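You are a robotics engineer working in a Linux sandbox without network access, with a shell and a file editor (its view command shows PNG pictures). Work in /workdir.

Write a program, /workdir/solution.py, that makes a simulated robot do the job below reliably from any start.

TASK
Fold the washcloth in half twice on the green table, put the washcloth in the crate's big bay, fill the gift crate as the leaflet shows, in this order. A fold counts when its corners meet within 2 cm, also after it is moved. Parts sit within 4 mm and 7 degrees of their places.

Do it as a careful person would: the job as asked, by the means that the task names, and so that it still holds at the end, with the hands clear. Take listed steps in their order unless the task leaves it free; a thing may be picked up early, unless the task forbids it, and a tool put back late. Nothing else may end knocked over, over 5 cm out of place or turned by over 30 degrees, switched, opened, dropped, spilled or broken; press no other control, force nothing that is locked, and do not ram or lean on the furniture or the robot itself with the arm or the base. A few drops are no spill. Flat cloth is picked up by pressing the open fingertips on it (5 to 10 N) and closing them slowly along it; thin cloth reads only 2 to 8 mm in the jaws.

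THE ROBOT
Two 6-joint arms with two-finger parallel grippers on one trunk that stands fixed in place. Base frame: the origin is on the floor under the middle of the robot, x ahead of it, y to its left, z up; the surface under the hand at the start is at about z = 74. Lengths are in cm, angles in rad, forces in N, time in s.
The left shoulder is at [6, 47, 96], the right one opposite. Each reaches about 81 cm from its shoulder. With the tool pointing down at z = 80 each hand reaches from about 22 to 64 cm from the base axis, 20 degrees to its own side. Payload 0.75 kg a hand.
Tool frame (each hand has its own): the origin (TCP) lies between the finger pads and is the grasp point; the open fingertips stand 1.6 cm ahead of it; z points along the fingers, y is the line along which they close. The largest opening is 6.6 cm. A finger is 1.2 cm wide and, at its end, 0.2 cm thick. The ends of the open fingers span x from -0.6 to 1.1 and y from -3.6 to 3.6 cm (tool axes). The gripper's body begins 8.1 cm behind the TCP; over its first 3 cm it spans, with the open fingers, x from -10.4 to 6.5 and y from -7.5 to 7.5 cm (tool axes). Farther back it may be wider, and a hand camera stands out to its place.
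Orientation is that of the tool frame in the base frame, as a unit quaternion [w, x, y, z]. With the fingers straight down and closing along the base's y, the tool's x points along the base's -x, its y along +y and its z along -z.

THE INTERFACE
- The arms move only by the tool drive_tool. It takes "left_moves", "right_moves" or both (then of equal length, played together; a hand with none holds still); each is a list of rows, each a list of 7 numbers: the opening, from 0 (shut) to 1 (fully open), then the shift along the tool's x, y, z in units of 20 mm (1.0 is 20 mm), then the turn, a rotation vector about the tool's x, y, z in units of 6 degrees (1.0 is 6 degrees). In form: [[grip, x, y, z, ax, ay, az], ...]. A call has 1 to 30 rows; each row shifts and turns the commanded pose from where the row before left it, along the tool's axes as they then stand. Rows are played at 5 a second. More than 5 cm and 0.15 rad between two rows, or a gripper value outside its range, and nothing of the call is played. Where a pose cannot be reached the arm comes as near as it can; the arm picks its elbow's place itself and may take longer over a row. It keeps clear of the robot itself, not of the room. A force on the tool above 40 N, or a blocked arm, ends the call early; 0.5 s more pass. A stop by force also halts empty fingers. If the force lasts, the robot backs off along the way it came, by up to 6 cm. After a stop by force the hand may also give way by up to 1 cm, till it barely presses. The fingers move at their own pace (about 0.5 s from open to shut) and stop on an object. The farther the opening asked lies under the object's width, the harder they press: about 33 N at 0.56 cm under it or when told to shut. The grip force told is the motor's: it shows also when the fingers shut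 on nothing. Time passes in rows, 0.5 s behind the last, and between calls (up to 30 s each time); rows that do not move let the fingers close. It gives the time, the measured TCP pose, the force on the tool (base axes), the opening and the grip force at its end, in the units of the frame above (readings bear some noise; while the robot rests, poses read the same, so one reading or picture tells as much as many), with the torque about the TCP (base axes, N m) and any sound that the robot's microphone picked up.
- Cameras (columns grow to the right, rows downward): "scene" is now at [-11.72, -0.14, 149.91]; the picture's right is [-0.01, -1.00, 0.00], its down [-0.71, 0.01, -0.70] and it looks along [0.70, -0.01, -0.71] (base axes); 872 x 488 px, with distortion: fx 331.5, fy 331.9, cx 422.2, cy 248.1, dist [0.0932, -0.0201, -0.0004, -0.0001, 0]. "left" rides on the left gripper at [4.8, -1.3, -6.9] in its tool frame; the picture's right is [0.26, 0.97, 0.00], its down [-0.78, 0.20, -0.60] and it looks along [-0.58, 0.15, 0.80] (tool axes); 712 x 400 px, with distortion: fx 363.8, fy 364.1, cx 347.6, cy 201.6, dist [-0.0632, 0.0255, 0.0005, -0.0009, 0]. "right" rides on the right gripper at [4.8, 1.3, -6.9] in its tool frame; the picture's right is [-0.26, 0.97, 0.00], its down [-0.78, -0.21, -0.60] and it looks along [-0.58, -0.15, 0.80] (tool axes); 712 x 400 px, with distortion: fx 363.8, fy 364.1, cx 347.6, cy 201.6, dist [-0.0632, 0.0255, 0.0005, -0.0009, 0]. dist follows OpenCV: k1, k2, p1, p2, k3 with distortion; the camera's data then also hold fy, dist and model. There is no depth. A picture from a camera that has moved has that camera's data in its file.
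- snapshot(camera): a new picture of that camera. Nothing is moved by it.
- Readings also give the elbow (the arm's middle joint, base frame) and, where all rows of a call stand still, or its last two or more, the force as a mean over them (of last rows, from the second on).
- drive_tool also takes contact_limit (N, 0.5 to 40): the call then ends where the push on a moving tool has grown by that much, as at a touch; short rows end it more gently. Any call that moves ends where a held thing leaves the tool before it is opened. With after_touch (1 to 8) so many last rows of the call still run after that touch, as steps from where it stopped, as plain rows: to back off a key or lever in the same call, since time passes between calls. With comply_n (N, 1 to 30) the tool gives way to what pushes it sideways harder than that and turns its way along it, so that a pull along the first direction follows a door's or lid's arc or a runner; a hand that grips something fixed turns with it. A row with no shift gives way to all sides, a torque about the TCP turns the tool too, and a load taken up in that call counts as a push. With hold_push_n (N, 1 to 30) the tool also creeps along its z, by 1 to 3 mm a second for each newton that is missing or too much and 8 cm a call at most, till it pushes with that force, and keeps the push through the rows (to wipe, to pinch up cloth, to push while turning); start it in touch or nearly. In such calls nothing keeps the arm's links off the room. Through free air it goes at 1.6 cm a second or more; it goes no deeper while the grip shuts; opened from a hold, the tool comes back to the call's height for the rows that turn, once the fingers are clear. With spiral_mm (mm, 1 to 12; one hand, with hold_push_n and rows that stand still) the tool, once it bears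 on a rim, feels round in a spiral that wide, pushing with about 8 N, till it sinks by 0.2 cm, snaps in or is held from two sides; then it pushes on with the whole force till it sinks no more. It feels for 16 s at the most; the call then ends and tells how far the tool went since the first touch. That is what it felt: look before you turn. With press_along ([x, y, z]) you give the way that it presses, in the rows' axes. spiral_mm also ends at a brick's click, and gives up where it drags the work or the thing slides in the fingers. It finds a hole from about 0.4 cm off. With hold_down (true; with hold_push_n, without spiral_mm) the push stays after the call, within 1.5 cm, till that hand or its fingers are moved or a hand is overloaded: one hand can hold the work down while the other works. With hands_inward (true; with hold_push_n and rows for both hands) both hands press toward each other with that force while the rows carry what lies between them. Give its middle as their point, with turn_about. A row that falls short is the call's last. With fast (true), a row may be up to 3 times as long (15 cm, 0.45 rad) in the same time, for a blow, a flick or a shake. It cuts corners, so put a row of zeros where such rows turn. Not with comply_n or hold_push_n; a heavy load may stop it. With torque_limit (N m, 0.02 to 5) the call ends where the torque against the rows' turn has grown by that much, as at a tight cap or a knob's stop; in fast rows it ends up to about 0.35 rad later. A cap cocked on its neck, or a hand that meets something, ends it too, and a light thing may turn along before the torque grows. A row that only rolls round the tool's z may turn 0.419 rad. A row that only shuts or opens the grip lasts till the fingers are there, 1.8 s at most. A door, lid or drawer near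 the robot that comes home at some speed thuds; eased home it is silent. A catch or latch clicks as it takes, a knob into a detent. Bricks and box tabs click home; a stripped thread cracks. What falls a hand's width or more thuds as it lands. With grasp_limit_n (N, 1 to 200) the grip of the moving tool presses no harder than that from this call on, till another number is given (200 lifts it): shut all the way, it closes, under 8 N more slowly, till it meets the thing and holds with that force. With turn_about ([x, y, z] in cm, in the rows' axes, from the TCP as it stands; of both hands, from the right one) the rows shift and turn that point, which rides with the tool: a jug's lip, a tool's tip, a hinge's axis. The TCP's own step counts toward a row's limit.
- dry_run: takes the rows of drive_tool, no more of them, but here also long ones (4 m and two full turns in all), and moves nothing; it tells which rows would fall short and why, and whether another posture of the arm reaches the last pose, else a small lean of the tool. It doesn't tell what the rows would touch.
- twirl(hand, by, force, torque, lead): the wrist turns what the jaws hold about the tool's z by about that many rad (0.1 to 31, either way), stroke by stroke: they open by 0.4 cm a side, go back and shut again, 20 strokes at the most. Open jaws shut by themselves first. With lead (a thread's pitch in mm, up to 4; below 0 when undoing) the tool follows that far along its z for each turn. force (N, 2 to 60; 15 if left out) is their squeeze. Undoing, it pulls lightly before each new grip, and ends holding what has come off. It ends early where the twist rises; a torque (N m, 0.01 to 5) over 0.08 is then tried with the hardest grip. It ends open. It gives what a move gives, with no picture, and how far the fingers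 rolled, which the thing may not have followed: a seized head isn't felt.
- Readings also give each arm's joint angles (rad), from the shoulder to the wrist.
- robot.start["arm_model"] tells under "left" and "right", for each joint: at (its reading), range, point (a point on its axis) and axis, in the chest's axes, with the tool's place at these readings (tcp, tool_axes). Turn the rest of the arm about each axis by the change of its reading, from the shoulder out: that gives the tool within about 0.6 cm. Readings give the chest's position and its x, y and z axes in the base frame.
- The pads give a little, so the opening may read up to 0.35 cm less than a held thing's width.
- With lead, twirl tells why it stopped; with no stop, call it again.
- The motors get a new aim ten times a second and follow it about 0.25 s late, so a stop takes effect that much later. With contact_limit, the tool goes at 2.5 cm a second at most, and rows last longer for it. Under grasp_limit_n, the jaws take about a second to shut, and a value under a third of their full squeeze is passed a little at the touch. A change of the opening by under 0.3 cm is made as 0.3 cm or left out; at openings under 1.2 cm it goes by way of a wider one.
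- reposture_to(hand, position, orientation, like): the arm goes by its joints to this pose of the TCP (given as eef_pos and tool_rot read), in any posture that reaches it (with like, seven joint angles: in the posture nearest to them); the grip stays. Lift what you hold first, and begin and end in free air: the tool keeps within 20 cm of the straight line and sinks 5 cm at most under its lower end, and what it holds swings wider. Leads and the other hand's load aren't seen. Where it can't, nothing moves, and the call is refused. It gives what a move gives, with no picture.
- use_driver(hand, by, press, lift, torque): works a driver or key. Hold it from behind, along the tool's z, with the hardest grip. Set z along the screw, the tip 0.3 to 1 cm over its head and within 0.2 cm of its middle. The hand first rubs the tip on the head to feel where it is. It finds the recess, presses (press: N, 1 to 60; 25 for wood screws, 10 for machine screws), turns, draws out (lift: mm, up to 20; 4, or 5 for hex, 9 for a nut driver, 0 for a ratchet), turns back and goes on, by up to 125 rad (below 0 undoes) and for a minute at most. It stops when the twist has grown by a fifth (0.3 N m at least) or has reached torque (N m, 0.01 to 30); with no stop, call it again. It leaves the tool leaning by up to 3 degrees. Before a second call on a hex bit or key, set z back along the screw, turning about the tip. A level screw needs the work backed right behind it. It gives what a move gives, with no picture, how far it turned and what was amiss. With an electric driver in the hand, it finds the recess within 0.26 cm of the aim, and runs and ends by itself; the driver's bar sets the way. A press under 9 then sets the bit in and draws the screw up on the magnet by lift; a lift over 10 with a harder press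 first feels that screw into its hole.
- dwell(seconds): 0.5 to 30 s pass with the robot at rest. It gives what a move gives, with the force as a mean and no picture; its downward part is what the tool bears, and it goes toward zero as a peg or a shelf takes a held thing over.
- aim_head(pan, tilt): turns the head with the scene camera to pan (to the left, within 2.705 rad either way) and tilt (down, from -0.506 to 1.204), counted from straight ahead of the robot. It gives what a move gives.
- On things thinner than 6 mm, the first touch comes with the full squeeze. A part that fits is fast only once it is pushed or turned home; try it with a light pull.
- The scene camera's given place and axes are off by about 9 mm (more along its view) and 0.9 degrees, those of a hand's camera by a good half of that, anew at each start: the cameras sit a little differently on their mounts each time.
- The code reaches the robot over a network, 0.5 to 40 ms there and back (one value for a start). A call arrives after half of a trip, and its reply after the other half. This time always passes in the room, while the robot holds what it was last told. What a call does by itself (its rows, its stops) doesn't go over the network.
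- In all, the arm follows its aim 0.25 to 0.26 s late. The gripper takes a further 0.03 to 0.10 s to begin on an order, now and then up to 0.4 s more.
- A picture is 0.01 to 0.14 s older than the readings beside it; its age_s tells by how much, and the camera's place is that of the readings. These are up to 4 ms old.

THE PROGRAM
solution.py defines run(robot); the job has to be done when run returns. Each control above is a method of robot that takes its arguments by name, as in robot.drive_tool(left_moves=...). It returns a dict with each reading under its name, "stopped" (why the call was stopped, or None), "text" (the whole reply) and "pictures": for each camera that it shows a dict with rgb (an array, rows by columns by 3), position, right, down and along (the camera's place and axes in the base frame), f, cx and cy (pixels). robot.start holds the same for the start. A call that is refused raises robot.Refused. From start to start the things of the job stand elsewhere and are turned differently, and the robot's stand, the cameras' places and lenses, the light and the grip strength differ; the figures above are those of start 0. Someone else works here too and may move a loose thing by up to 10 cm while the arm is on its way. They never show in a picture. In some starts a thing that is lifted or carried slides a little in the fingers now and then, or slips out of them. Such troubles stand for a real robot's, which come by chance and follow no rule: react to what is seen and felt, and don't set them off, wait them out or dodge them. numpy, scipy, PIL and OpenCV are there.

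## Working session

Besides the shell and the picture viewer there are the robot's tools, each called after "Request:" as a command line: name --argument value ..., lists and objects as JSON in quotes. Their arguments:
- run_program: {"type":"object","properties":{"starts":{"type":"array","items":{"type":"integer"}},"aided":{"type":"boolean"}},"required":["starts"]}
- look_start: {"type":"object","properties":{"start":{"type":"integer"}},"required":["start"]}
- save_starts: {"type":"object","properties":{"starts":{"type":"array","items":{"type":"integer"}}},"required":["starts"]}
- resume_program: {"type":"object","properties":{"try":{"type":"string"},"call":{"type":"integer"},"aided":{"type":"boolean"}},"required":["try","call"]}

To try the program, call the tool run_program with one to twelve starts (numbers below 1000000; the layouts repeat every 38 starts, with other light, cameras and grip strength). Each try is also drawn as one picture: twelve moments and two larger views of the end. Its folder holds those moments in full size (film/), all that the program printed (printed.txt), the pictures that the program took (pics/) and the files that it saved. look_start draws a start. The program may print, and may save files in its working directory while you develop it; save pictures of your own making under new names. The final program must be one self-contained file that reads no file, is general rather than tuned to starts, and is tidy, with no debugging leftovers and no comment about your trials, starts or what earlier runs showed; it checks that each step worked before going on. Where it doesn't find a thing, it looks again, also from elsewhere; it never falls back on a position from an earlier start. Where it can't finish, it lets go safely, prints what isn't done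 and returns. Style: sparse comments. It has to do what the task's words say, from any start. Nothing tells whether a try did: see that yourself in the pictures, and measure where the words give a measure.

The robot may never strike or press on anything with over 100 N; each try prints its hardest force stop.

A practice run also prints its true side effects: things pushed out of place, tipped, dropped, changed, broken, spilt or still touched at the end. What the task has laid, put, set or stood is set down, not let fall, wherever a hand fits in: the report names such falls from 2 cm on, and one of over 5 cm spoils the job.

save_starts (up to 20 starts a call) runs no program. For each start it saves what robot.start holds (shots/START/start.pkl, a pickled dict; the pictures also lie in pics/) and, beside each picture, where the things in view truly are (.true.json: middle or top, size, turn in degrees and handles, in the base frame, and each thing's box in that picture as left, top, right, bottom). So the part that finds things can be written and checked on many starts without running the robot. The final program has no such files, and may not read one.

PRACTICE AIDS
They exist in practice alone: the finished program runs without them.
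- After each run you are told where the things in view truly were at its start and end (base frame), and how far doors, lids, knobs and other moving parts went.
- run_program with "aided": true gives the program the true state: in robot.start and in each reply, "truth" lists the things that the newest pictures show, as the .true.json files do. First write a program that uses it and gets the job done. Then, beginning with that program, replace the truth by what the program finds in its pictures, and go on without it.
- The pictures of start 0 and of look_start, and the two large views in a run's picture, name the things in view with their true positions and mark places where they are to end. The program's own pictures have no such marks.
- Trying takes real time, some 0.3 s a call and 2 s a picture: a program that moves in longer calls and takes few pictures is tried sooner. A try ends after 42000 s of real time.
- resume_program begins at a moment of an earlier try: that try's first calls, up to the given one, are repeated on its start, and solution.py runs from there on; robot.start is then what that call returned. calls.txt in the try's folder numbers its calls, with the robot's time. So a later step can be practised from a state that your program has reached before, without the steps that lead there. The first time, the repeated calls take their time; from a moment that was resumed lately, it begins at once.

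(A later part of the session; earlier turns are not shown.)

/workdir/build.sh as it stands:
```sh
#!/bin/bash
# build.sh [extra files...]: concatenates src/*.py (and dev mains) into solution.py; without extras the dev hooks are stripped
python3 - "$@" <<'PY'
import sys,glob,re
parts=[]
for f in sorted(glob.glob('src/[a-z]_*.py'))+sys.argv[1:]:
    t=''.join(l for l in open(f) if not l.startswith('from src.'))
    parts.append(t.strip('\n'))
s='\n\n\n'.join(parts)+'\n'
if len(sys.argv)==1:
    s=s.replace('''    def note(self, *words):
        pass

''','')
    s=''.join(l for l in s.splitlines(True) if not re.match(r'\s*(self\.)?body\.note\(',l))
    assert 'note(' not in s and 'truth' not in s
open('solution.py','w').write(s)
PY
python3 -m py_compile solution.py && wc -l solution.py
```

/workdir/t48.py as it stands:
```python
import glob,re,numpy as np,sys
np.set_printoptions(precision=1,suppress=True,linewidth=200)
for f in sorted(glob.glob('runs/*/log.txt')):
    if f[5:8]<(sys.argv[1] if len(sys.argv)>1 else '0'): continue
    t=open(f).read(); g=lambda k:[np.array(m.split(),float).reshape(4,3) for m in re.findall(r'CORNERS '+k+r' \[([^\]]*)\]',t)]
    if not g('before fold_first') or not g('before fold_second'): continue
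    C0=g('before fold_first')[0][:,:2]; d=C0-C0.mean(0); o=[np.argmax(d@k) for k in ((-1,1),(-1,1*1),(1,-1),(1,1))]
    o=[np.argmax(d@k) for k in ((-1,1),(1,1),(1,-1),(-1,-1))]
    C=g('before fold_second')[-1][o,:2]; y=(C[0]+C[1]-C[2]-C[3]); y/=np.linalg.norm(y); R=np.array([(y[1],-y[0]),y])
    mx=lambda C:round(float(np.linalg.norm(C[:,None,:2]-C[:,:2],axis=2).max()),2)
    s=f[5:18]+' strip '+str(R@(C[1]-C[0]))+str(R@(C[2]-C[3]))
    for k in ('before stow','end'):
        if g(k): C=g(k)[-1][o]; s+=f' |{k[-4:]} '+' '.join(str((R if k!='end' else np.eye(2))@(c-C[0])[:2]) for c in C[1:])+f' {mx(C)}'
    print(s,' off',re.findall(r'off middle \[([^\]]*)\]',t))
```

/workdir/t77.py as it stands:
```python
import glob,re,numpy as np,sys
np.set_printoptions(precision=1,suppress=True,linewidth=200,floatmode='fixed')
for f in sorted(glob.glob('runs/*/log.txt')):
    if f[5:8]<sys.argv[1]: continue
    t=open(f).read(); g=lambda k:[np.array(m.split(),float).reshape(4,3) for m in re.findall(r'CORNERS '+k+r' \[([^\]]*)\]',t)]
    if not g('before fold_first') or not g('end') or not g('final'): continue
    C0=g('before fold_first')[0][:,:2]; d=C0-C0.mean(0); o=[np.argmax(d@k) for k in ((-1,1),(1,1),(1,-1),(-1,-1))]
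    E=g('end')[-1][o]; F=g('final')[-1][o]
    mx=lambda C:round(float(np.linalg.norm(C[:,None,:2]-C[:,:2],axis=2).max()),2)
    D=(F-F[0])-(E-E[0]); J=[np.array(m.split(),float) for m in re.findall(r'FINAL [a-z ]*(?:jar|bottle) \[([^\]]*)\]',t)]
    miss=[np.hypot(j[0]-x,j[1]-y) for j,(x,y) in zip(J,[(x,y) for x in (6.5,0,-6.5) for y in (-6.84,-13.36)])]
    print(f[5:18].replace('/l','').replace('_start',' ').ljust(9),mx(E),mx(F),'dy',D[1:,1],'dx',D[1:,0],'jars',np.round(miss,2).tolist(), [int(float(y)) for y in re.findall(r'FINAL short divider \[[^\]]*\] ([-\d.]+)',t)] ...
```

```bash
cd /workdir && ./build.sh && python3 lint.py; python3 t48.py 120 | cut -c1-200; python3 t83.py 120; python3 t77.py 120
```

```text
2353 solution.py
never used run
long lines [(2176, 123)]
120_start100/ strip [0.8 1.2][0.6 1.3] |stow [0.9 1.1] [0.9 1.5] [0.2 0.7] 1.75 |end [0.5 1.3] [0.5 1.2] [0.1 0.1] 1.39  off ['0.09 0.05']
120_start5672 strip [1.  1.1][0.5 1.4] |stow [0.9 1.2] [0.9 0.9] [-0.2 -0.1] 1.7 |end [0.8 0.9] [0.9 1. ] [0.3 0. ] 1.35  off ['-0.08  0.2 ']
120_start5772 strip [1.3 1. ][0.6 1. ] |stow [1.2 0.9] [0.8 1.1] [ 0.6 -0.5] 1.61 |end [-0.3  0. ] [-1.4  0. ] [-1.1 -1.1] 1.56  off ['0.2 0.3']
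120_start6446 strip [1.  0.9][0.3 1.1] |stow [1.  0.8] [1.1 0.9] [ 0.9 -0.6] 1.5 |end [ 0.3 -0.8] [ 0.2 -0.4] [ 0.2 -1.6] 1.61  off ['0.33 0.32']
120_start6953 strip [1. 1.][0.5 0.9] |stow [1.1 0.9] [0.8 1.4] [0.4 0.2] 1.61 |end [ 0.2 -0.5] [-0.4  0. ] [-0.7 -1. ] 1.22  off ['-0.04  0.21']
120_start71/l strip [1.1 1. ][-0.5  1.1] |stow [1.1 1. ] [1.7 0.8] [ 1.6 -0.2] 1.84 |end [1.1 0.3] [ 2.1 -0.2] [ 2.  -1.3] 2.39  off ['0.21 0.2 ']
120_start7176 strip [0.8 1.2][0.6 1.2] |stow [0.8 1.2] [1.  1.6] [-0.   0.8] 1.89 |end [0.9 1.1] [1.2 1.2] [0.9 0.5] 1.7  off ['0.04 0.14']
120_start7396 strip [1.1 1.1][0.6 1. ] |stow [1.1 1.1] [1.7 1.2] [ 1.2 -0. ] 2.08 |end [ 1.3 -0.4] [ 2.  -0.4] [ 1.8 -1.8] 2.55  off ['0.21 0.47']
120_start7851 strip [1.  1.3][0.8 1.3] |stow [0.9 1.3] [0.9 1.3] [0.1 0.6] 1.58 |end [0.9 0.4] [0.9 0.3] [ 0.5 -0.5] 0.98  off ['0.04 0.05']
120_start8364 strip [1.4 0.8][0.3 0.9] |stow [1.3 0.7] [0.2 1.8] [ 0.3 -0.2] 2.0 |end [1.  0.4] [-0.2  1.1] [ 0.4 -0.1] 1.39  off ['0.18 0.17']
120_start8686 strip [0.7 1.2][0.4 1.3] |stow [0.6 1.3] [0.7 1.2] [ 0.5 -0.2] 1.5 |end [ 0.9 -0.4] [ 1.  -0.3] [ 0.9 -1.6] 1.84  off ['-0.05  0.24']
120_start9698 strip [0.9 1.1][0.5 1.3] |stow [0.9 1.1] [1.1 0.7] [0.6 0.1] 1.42 |end [0.9 0.4] [ 0.9 -1. ] [ 0.9 -1.9] 2.3  off ['0.09 0.21']
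120_start100       d  0.55 top  0.70 enddy -0.1 w [0.85, 1.43] crease [0.00] first [15.14] low 9.37 left 15.47 want 1.05 resid 0.06 left-tip 5.73
120_start567290    d -0.20 top -0.10 enddy  0.0 w [0.65, 1.33] crease [-0.31] first [15.22] low 9.47 left 15.56 want 1.05 resid 0.00 left-tip 5.69
120_start577294    d -0.15 top -0.49 enddy  1.1 w [0.61, 1.14] crease [-0.64, -0.35] first [15.19] low 10.71 left 16.21 want 1.05 resid 0.02 left-tip 5.12
120_start644675    d -0.23 top -0.56 enddy  1.6 w [0.64, 1.12] crease [-0.38] first [15.25] low 10.12 left 15.95 want 1.05 resid -0.02 left-tip 5.40
120_start695377    d  0.35 top  0.20 enddy  1.0 w [0.62, 1.15] crease [-0.56, -0.36] first [15.12] low 9.85 left 15.36 want 1.05 resid -0.14 left-tip 4.99
120_start71        d -0.23 top -0.22 enddy  1.3 w [0.62, 1.24] crease [-1.32, -0.59] first [15.13] low 10.23 left 15.74 want 1.02 resid 0.05 left-tip 5.12
120_start717696    d  0.60 top  0.80 enddy -0.5 w [0.74, 1.54] crease [0.00] first [15.22] low 10.17 left 15.92 want 1.05 resid 0.03 left-tip 5.35
120_start739623    d  0.05 top -0.01 enddy  1.8 w [0.61, 1.06] crease [-0.53, -0.48] first [15.18] low 10.49 left 16.04 want 1.04 resid -0.03 left-tip 5.16
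120_start785135    d  0.30 top  0.60 enddy  0.5 w [0.78, 1.29] crease [-0.37] first [15.22] low 10.18 left 15.97 want 1.05 resid -0.16 left-tip 5.22
120_start83642     d  0.44 top -0.19 enddy  0.1 w [0.65, 1.50] crease [-0.63, -0.50] first [15.07] low 9.91 left 15.38 want 1.00 resid -0.10 left-tip 5.01
120_start868645    d -0.15 top -0.21 enddy  1.6 w [0.62, 1.05] crease [-0.66, -0.39] first [15.31] low 10.76 left 16.06 want 0.86 resid 0.02 left-tip 5.11
120_start969800    d -0.15 top  0.10 enddy  1.9 w [0.59, 1.19] crease [-0.86, -0.41] first [15.23] low 10.04 left 15.61 want 1.05 resid 0.07 left-tip 5.22
120 100/  1.39 1.43 dy [0.0 0.1 0.1] dx [0.1 0.1 0.0] jars [0.21, 0.11, 0.11, 0.24, 0.12, 0.11] [-90, -90]
120 5672  1.35 1.41 dy [0.1 0.0 0.0] dx [0.0 0.1 0.0] jars [0.11, 0.11, 0.21, 0.11, 0.12, 0.11] [-90, -90]
120 5772  1.56 1.63 dy [0.0 0.0 0.0] dx [-0.1 -0.1 -0.1] jars [0.28, 0.39, 0.06, 0.11, 0.11, 0.11] [-90, -91]
120 6446  1.61 1.63 dy [0.0 0.0 0.0] dx [0.1 0.1 0.1] jars [0.17, 0.2, 0.06, 0.21, 0.24, 0.04] [-90, 89]
120 6953  1.22 1.3 dy [-0.1 -0.1 -0.1] dx [0.0 0.0 0.0] jars [0.11, 0.21, 0.11, 0.2, 0.26, 0.06] [-90, -90]
120 71    2.39 2.39 dy [ 0.0 -0.1  0.0] dx [-0.1  0.0  0.0] jars [0.19, 0.21, 0.2, 0.14, 0.28, 0.17] [-90, -89]
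120 7176  1.7 1.63 dy [0.0 0.0 0.0] dx [ 0.0 -0.1 -0.1] jars [0.3, 0.21, 0.14, 0.04, 0.14, 0.12] [-90, -91]
120 7396  2.55 2.55 dy [0.0 0.0 0.0] dx [ 0.0 -0.1  0.0] jars [0.12, 0.3, 0.26, 0.2, 0.21, 0.3] [-90, -90]
120 7851  0.98 1.02 dy [-0.1 -0.1 -0.1] dx [0.0 0.1 0.1] jars [0.37, 11.53, 0.24, 0.11, 0.11, 0.04] [-88, -90]
120 8364  1.39 1.3 dy [0.0 0.0 0.0] dx [0.0 0.1 0.0] jars [0.11, 0.12, 0.21, 0.04, 0.12, 0.24] [-90, -90]
120 8686  1.84 1.84 dy [0.0 0.0 0.0] dx [0.0 0.0 0.0] jars [0.21, 0.24, 0.12, 0.11, 0.11, 0.04] [-90, -91]
120 9698  2.3 2.3 dy [0.0 0.0 0.0] dx [0.1 0.1 0.0] jars [0.2, 0.19, 0.06, 0.24, 0.06, 0.04] [-90, -90]
```

```bash
cd /workdir
awk '/CHECKPOINT s4/,/DONE the blue/' runs/120_start785135/log.txt | grep -v " fit \| jar [a-z]* \[\|observe rack\|wide" | cut -c1-235 | head -110
```

```text
178 CHECKPOINT s4 call 178
180 observe crate None 0.98 0.07 [-0.   -0.02  0.01 -0.    0.    0.  ]
182 observe held right 0.94 0.81 [ 0.31  0.03 -0.12  0.01  0.   -0.  ]
185 observe held right 0.93 8.19 [-0.18 -0.17  0.08 -0.   -0.01 -0.  ]
186 at jar None [-0.06  0.14 -0.06 -0.    0.    0.  ] [-7.5  0.9  1.9]
188 lifted 4.69 (true [ 33.  -19.    7.5] est [ 33.19 -19.02   9.75] yaw 127.00 -1.50 tilt 0 0.50 crate [ 38.3 -30. ])
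190 observe held right 0.34 2.74 [ 0.28 -0.06  0.23 -0.01  0.01 -0.  ]
190 observe crate right 0.64 8.72 [-0.43 -0.08 -0.01 -0.    0.01 -0.01]
190 hover (true [ 8.  -7.8 10.3] est [ 7.3  -6.7  12.06] yaw 72.00 -44.30 tilt 46 0.90 crate [ 38.3 -30.1])
191 stage 5.90 None [-0.16  0.25  0.05] [-0.6  0.4  3.3]
192 stage 5.40 None [-0.17  0.07  0.05] [-1.8  1.7  4.3]
193 stage 4.90 None [ 0.12 -0.05  0.06] [-0.1  1.7  2.7]
194 stage 3.60 None [ 0.05 -0.06 -0.07] [0.4 0.4 1.4]
195 stage 2.20 None [-0.01 -0.08  0.11] [0.4 0.5 5. ]
196 stage 0.50 None [-0.22  0.39 -0.04] [-3.8  1.3  5.7]
196 low [ 0.26  0.12 -0.57 -0.01  0.01 -0.  ] [-3.8  1.3  5.7]
200 down [ 0.08  0.1   0.17 -0.01 -0.    0.  ] [-5.9  4.9  6.5] (true [ 7.5 -8.1  6.5] est [ 6.56 -6.75  5.27] yaw 20.00 -45.00 tilt 136 0.40 crate [ 38.4 -30.2])
202 observe crate right 0.51 4.86 [ 0.18 -0.22 -0.06 -0.   -0.    0.  ]
202 observe held right 0.29 1.22 [-0.64  0.24  0.01 -0.01  0.01  0.  ]
203 observe held None 0.70 1.86 [ 0.68 -0.13  0.02  0.01  0.01 -0.  ]
203 placed [ 0.35 -0.65  0.  ] (true [ 6.7 -7.3  5.1] est [ 6.85 -7.5   5.46] yaw 24.00 -45.00 tilt 138 0.00 crate [ 38.4 -30.2])
207 observe held right 0.28 2.15 [0.06 0.16 0.   0.   0.02 0.  ]
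209 observe crate right 0.64 1.42 [ 0.09 -0.11  0.04 -0.   -0.    0.  ]
209 observe held right 0.28 4.75 [-0.14  0.05 -0.01 -0.01 -0.02  0.  ]
210 observe held None 0.61 0.31 [ 0.03  0.1   0.02  0.01  0.   -0.  ]
210 placed [ 0.39 -0.68  0.  ] (true [ 6.7 -7.3  5.1] est [ 6.89 -7.52  5.46] yaw 24.00 -45.00 tilt 138 0.00 crate [ 38.4 -30.2])
212 observe held right 0.32 0.66 [ 0.09  0.22  0.01  0.02 -0.01  0.  ]
214 observe crate right 0.63 1.56 [ 0.09 -0.13  0.03 -0.   -0.   -0.  ]
214 observe held right 0.36 1.63 [-0.16 -0.07  0.01 -0.01 -0.    0.  ]
215 observe held None 0.64 0.57 [ 0.01  0.1   0.03  0.01  0.01 -0.  ]
215 placed [ 0.42 -0.71  0.  ] (true [ 6.7 -7.3  5.1] est [ 6.92 -7.55  5.46] yaw 24.00 -45.00 tilt 138 0.00 crate [ 38.4 -30.2])
217 observe crate None 0.93 0.31 [ 0.13 -0.2  -0.    0.    0.    0.  ]
217 jar orange None 0.00
220 jar orange None 0.00
222 jar orange None 0.00
225 jar orange None 0.00
228 jar orange None 0.00
230 jar orange None 0.00
233 jar orange None 0.00
235 jar orange None 0.00
237 jar orange None 0.00
237 TROUBLE the orange jar the orange jar was not found standing
237 CHECKPOINT trouble5 call 237
237 DONE the orange jar 325.10
237 CHECKPOINT s5 call 237
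238 observe crate None 0.93 0.01 [-0.  0. -0.  0.  0.  0.]
238 jar orange None 0.00
240 observe held right 0.90 1.04 [ 0.22  0.03 -0.12 -0.    0.   -0.  ]
243 observe held right 0.91 3.85 [-0.25 -0.02  0.09 -0.    0.   -0.  ]
244 at jar None [-0.03  0.07 -0.06 -0.    0.01  0.  ] [ 0.9 -0.3  1.8]
246 lifted 4.59 (true [ 20.8 -16.9   9.3] est [ 20.83 -16.92   9.23] yaw 89.00 14.70 tilt 1 0.60 crate [ 38.4 -30.2])
247 STOPPED drive_tool stopped in row 5 (right hand): the held thing left the tool; the commanded pose is now the measured one
252 observe crate None 0.93 0.02 [-0.01 -0.   -0.    0.    0.   -0.  ]
252 jar orange None 0.00
252 jar blue None 0.00
255 jar blue None 0.00
257 jar blue None 0.00
257 jar blue None 0.00
260 jar blue None 0.00
263 jar blue None 0.00
263 jar blue None 0.00
265 jar blue None 0.00
265 jar blue None 0.00
268 jar blue None 0.00
270 jar blue None 0.00
272 jar blue None 0.00
272 TROUBLE the blue jar the blue jar was not found standing
272 CHECKPOINT trouble6 call 272
272 DONE the blue jar 363.80
```

```bash
cd /workdir && ls && wc -l src/*.py && cat src/h_jars.py
```

```text
__pycache__
build.sh
build0.sh
chk.py
cl.py
cl2.py
dev.py
ed.py
full.py
hp.py
kin.py
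kit.py
lab2.py
lab3.py
lab4.py
lg.sh
lib0.py
lint.py
m1.py
m10.py
m11.py
m12.py
m13.py
m14.py
m15.py
m16.py
m17.py
m18.py
m19.py
m2.py
m20.py
m21.py
m22.py
m23.py
m24.py
m25.py
m26.py
m27.py
m28.py
m29.py
m3.py
m30.py
m31.py
m32.py
m33.py
m34.py
m35.py
m36.py
m37.py
m38.py
m39.py
m4.py
m40.py
m41.py
m42.py
m43.py
m44.py
m44.tmpl
m45.py
m46.py
m47.py
m48.py
m49.py
m5.py
m50.py
m51.py
m6.py
m7.py
m8.py
m9.py
m_cal.py
m_fr.py
mk.sh
mk3.sh
mk44.sh
off.py
pics
pics.py
pinchlab.py
rect.py
res.sh
runs
sheet.py
shots
solution.py
spy.py
src
start0
t1.py
t10.py
t11.py
t12.py
t13.py
t14.py
t15.py
t16.py
t17.py
t18.py
t19.py
t2.py
t20.py
t21.py
t22.py
t23.py
t24.py
t25.py
t26.py
t27.py
t28.py
t29.py
t3.py
t30.py
t31.py
t32.py
t33.py
t34.py
t35.py
t36.py
t37.py
t38.py
t39.py
t4.py
t40.py
t41.py
t42.py
t43.py
t44.py
t45.py
t46.py
t47.py
t48.py
t49.py
t5.py
t50.py
t51.py
t52.py
t53.py
t54.py
t55.py
t56.py
t57.py
t58.py
t59.py
t6.py
t60.py
t61.py
t62.py
t63.py
t64.py
t65.py
t66.py
t67.py
t68.py
t69.py
t7.py
t70.py
t71.py
t72.py
t73.py
t74.py
t75.py
t76.py
t77.py
t78.py
t79.py
t8.py
t80.py
t81.py
t82.py
t83.py
t84.py
t9.py
tmp
truth.py
    72 src/a_base.py
   322 src/b_vision.py
   299 src/c_robot.py
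   317 src/d_world.py
   182 src/e_setup.py
   407 src/f_cloth.py
   492 src/g_plates.py
   265 src/h_jars.py
    50 src/i_job.py
  2406 total
from src.g_plates import *


# The jars and bottles

CELLS = {paint: vec(x, y, 0.6) for paint, (x, y) in zip(JARS, product((6.5, 0, -6.5), (-6.84, -13.36)))}
STANDING = (0.6, 0.6, 0.03, 1e-3, 1e-3, 1e-3)
GRASPED = (0.25, 0.1, 0.3, 0.006, 0.012, 1e-3)
SLIPPED = (0.6, 0.1, 0.8, 0.006, 0.1, 1e-3)
AJAR = 6.0


def jar_grasps(paint):
    """Poses of the hand in a jar's frame, from upright to leaning; the last hold by the fingertips, to reach far."""
    top = JARS[paint].tubes[0][2]
    return [pose(Z * (top - drop), facing(0, lean)) @ pose((-0.2, 0, -depth)) for leans, drop, depth in
            ((range(0, 43, 6), 1.3 if top > 7 else 1.0, 0.5), (range(45, 64, 3), 1.0, 0.8)) for lean in leans]


def jar_way(T):
    return T, T @ pose(-2 * Z), T @ pose(-7 * Z), shifted(T, 2 * Z), shifted(T, 5.5 * Z)


class Packing(Retrieving):
    def roomiest(self, frames, grasp, width, without, spare):
        """Of a jar's frames, each with a cost, the one that leaves the hand most room; and that room."""
        arm, best = self.right, (-9.0, -9.0, None)
        for cost, frame in sorted(frames, key=lambda entry: entry[0]):
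            poses = jar_way(frame @ grasp)
            if 1.5 - cost > best[0] and all(arm.reaches(T, spare) for T in poses):
                room = min(1.5, *(self.room(arm, arm.joints(T), width, without, False) for T in poses))
                if room - cost > best[0]:
                    best = room - cost, room, frame
        return best[1:]

    def at_spot(self, spot, grasp, without, spare):
        frames = [(0.004 * abs(turn), pose(spot, rz(bearing(self.right, spot) + turn))) for turn in range(-90, 91, 15)]
        return self.roomiest(frames, grasp, OPEN, without, spare)

    def at_cell(self, paint, grasp):
        """The fingers have room toward a cell's corners."""
        frames = [(0.002 * abs(turn), self.world.place("crate") @ pose(CELLS[paint], rz(turn)))
                  for turn in (45, -45, 135, -135)]
        return self.roomiest(frames, grasp, AJAR, (paint,), 0.1)

    def takes(self, paint, spot, without=()):
        for grasp in jar_grasps(paint):
            room, frame = self.at_spot(spot, grasp, (paint, *without), 0.03 if grasp[2, 2] < -0.72 else -0.05)
            if room > 0.6:
                yield grasp, frame

    def into_cell(self, paint, spot):
        for grasp, frame in self.takes(paint, spot):
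            room, goal = self.at_cell(paint, grasp)
            if room > 0.05:
                return paint, grasp, frame, goal
        return None

    def aside(self, paint, keep_clear=np.zeros((0, 3))):
        """A move to the nearest free spot from which the jar can go into its cell."""
        world, here = self.world, self.world.jars[paint]
        grasp, frame = next(self.takes(paint, here), (None, None))
        if grasp is None:
            return None
        spots = table_spots(world.front + 6, 68, world.right_end + 6, 5, 3)
        spots = spots[np.linalg.norm((spots - shoulder("right"))[:, :2], axis=1) < 62]
        for spot in spots[np.argsort(np.linalg.norm(spots - here, axis=1))]:
            if JARS[paint].distance(keep_clear - spot).min(initial=9) > 3 and world.clearance(
                    spot + Z * [[2], [6]], 2.6, (paint,), False) > 2.5:
                room, goal = self.at_spot(spot, grasp, (paint,), 0.1)
                if room > 1 and self.into_cell(paint, spot):
                    return paint, grasp, frame, goal
        return None

    def clearing(self, paint, others, keep_clear=np.zeros((0, 3))):
        """A move of one of the jars that keep the hand from this one."""
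        arm, jars = self.right, self.world.jars
        others = [other for other in others if other != paint]
        grasp, frame = next(self.takes(paint, jars[paint], others), (None, None))
        if grasp is None or not others:
            return None
        hand = np.vstack([arm.hull(arm.joints(T), OPEN)[0] for T in jar_way(frame @ grasp)])
        other = min(others, key=lambda other: JARS[other].distance(hand - jars[other]).min())
        keep_clear = np.vstack([keep_clear, hand])
        return self.aside(other, keep_clear) or self.clearing(other, others, keep_clear)

    def next_move(self, paint):
        jars = self.world.jars
        move = self.into_cell(paint, jars[paint]) or self.aside(paint) or self.clearing(paint, jars)
        if move is None:
            raise Trouble(f"the {paint} jar is out of reach")
        return move

    def holds_jar(self, paint):
        return abs(self.right.width - 2 * JARS[paint].tubes[0][0] + 0.15) < 0.45

    def let_jar_go(self, opening):
        arm = self.right
        away = arm.line(arm.target() @ pose(-3.5 * Z), arm.target() @ pose(-7 * Z), step=1.8)
        self.body.play({arm: [arm.aim] * 3 + away}, {arm: [opening] * 6 + [OPEN]})

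    def stands_at(self, frame, within):
        """Tells whether the hand's camera shows the jar where the hand is going for it."""
        world = self.world
        seen = world.observe(world.look(self.right), "held")
        return seen and np.linalg.norm((world.place("held") - frame)[:2, 3]) < within

    def grab_jar(self, paint, grasp, opening):
        """Closes the hand on the jar that stands before it. Tells whether it holds."""
        body, world, arm = self.body, self.world, self.right
        frame, arm.opening = world.place("held"), opening
        near = frame @ grasp @ pose(-3.3 * Z)
        body.go(arm, near, step=1.5)
        body.settle({arm: near}, 0.2, 2)
        if self.stands_at(frame, 0.6):
            T = world.place("held") @ grasp
            stopped = body.go(arm, T, step=0.8)
            body.note("at jar", stopped, untwist(inv(T) @ arm.tool()), arm.force)
            if not stopped and np.linalg.norm((T - arm.tool())[:3, 3]) < 0.9:
                body.settle({arm: T}, 0.3, 1)
                body.grip(arm, 0, 2)
            body.note("jar grip", untwist(inv(T) @ arm.tool()), arm.width)
        if not self.holds_jar(paint):
            self.let_jar_go(opening)
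            return False
        world.hold(arm, JARS[paint], clamped(inv(arm.tool()) @ world.place("held")), GRASPED)
        return True

    def stand_jar(self, paint, goal, opening):
        """Lowers the held jar to its goal, in stages that keep it on the line, and lets go. Tells whether it got there."""
        body, world, arm = self.body, self.world, self.right
        T = goal @ inv(world.in_hand())
        stages = [height for height in (5.9, 5.4, 4.9, 3.6, 2.2) if T[2, 3] + height < arm.target()[2, 3] - 0.2]
        for height in (*stages, 0.5):
            arm.make_up()
            stopped = body.play({arm: arm.line(shifted(T, height * Z), step=0.5)}, contact_limit=18)
            body.note("stage", height, stopped, (arm.tool() - shifted(T, height * Z))[:3, 3], arm.force)
            if stopped or (height < 4 and arm.tool()[2, 3] > T[2, 3] + height + 0.7):
                break
        body.note("low", untwist(inv(T) @ arm.tool()), arm.force)
        if arm.tool()[2, 3] > T[2, 3] + 2:
            return False
        body.settle({arm: shifted(T, 0.5 * Z)}, 0.12, 3)
        body.play({arm: arm.line(shifted(T, -0.15 * Z), step=0.25)}, contact_limit=18)
        body.note("down", untwist(inv(T) @ arm.tool()), arm.force, self.truth())
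        world.hold(None, JARS[paint], goal, STANDING)
        self.let_jar_go(opening)
        return True

    def carry_jar(self, paint, goal, height):
        """Takes the held jar to a height over its goal and sees how it sits in the fingers."""
        world, arm = self.world, self.right
        if self.holds_jar(paint):
            self.travel({arm: shifted(goal @ inv(world.in_hand()), height * Z)})
        if not self.holds_jar(paint):
            raise Slip(f"the {paint} jar has slipped")
        view = world.look(arm)
        world.observe(view, "held")
        return view

    def seat_jar(self, paint, seat):
        """Takes the held jar to its cell and stands it there. Tells whether it went in."""
        body, world, arm = self.body, self.world, self.right
        for _ in range(4):
            goal = world.place("crate") @ seat
            if not world.observe(self.carry_jar(paint, goal, 6.5), "crate", 0.45):
                world.track(world.look(), "crate")
            if np.linalg.norm((world.place("crate") @ seat - goal)[:3, 3]) > 1.5:
                continue
            above = arm.target()
            body.note("hover", self.truth())
            if self.stand_jar(paint, world.place("crate") @ seat, AJAR):
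                return True
            if self.holds_jar(paint):
                body.go(arm, shifted(arm.target(), (above - arm.target())[2, 3] * Z), step=0.8)
        return False

    def put_back(self, paint, frame):
        """Stands the jar where it came from; a bottle that has slipped may hang by its cap."""
        body, world, arm = self.body, self.world, self.right
        if arm.width > 1:
            if not self.holds_jar(paint):
                world.hold(arm, JARS[paint], inv(arm.tool()) @ shifted(world.place("held"), -3.5 * Z), SLIPPED)
                world.observe(world.look(arm), "held")
                body.note("caught", self.truth())
            if np.linalg.norm((world.place("held") - frame)[:2, 3]) > 2:
                body.go(arm, shifted(arm.target(), 4 * Z), step=1.0)
                self.travel({arm: shifted(frame @ inv(world.in_hand()), 3 * Z)})
            if self.stand_jar(paint, frame, OPEN):
                return
            if arm.width > 1:
                raise Trouble(f"the {paint} jar cannot be set down")
        world.drop()
        body.grip(arm, OPEN)
        body.go(arm, shifted(arm.target(), 4 * Z), step=1.0)

    def centre_jar(self, paint, grasp, seat):
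        """Looks at the jar in its cell and sets it again while it is off the middle."""
        world, arm = self.world, self.right
        for again in (True, True, False):
            view = world.look(arm)
            world.observe(view, "crate", 0.45)
            if not world.observe(view, "held") and not world.observe(world.look(), "held"):
                return
            place = (inv(world.place("crate")) @ world.place("held"))[:3, 3]
            miss = np.linalg.norm((place - CELLS[paint])[:2])
            self.body.note("placed", place - CELLS[paint], self.truth())
            if miss < (0.24 if again else 0.4):
                world.packed[paint] = place
                return
            if again and self.grab_jar(paint, grasp, AJAR):
                self.stand_jar(paint, world.place("crate") @ seat, AJAR)

    def move_jar(self, paint, grasp, frame, goal):
        body, world, arm = self.body, self.world, self.right
        seat, arm.opening = inv(world.place("crate")) @ goal, OPEN
        self.travel({arm: frame @ grasp @ pose(-7 * Z)})
        del world.jars[paint]
        world.hold(None, JARS[paint], frame, STANDING)
        taken = self.stands_at(frame, 1.5) and self.grab_jar(paint, grasp, OPEN)
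        spot = vec(*world.place("held")[:2, 3], TABLE)
        try:
            if taken:
                body.go(arm, shifted(arm.target(), 1.5 * Z), shifted(arm.target(), 5 * Z), step=1.0)
                body.note("lifted", arm.width, self.truth())
                if seat[2, 3] < 0.3:
                    self.carry_jar(paint, goal, 3)
                    if self.stand_jar(paint, goal, OPEN):
                        world.jars[paint] = goal[:3, 3]
                        return
                elif self.seat_jar(paint, seat):
                    return self.centre_jar(paint, grasp, seat)
        except Slip:
            pass
        if taken:
            self.put_back(paint, pose(spot, frame[:3, :3]))
        world.jars[paint] = spot

    def in_cell(self, paint):
        """Looks for a jar in its cell, and centres it if it is there."""
        world, arm = self.world, self.right
        view, grasp = world.look(), jar_grasps(paint)[2]
        goal = self.at_cell(paint, grasp)[1]
        top = [Z * JARS[paint].tubes[0][2]]
        if goal is not None and view.shows(world.camera(view), apply(goal, top), paint)[0] > 0.5:
            self.travel({arm: goal @ grasp @ pose(-7 * Z)})
            world.hold(None, JARS[paint], goal, STANDING)
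            self.centre_jar(paint, grasp, inv(world.place("crate")) @ goal)
            world.drop()
        return paint in world.packed

    def pack_jar(self, paint):
        world = self.world
        for _ in range(10):
            if paint in self.survey():
                if self.in_cell(paint):
                    world.jars.pop(paint, None)
                    return
                if not any(world.find_jar(view, paint) for view in self.other_views()):
                    raise Trouble(f"the {paint} jar was not found standing")
            self.move_jar(*self.next_move(paint))
            world.drop()
            if paint in world.packed:
                return
        raise Trouble(f"the {paint} jar could not be put in its cell")
```

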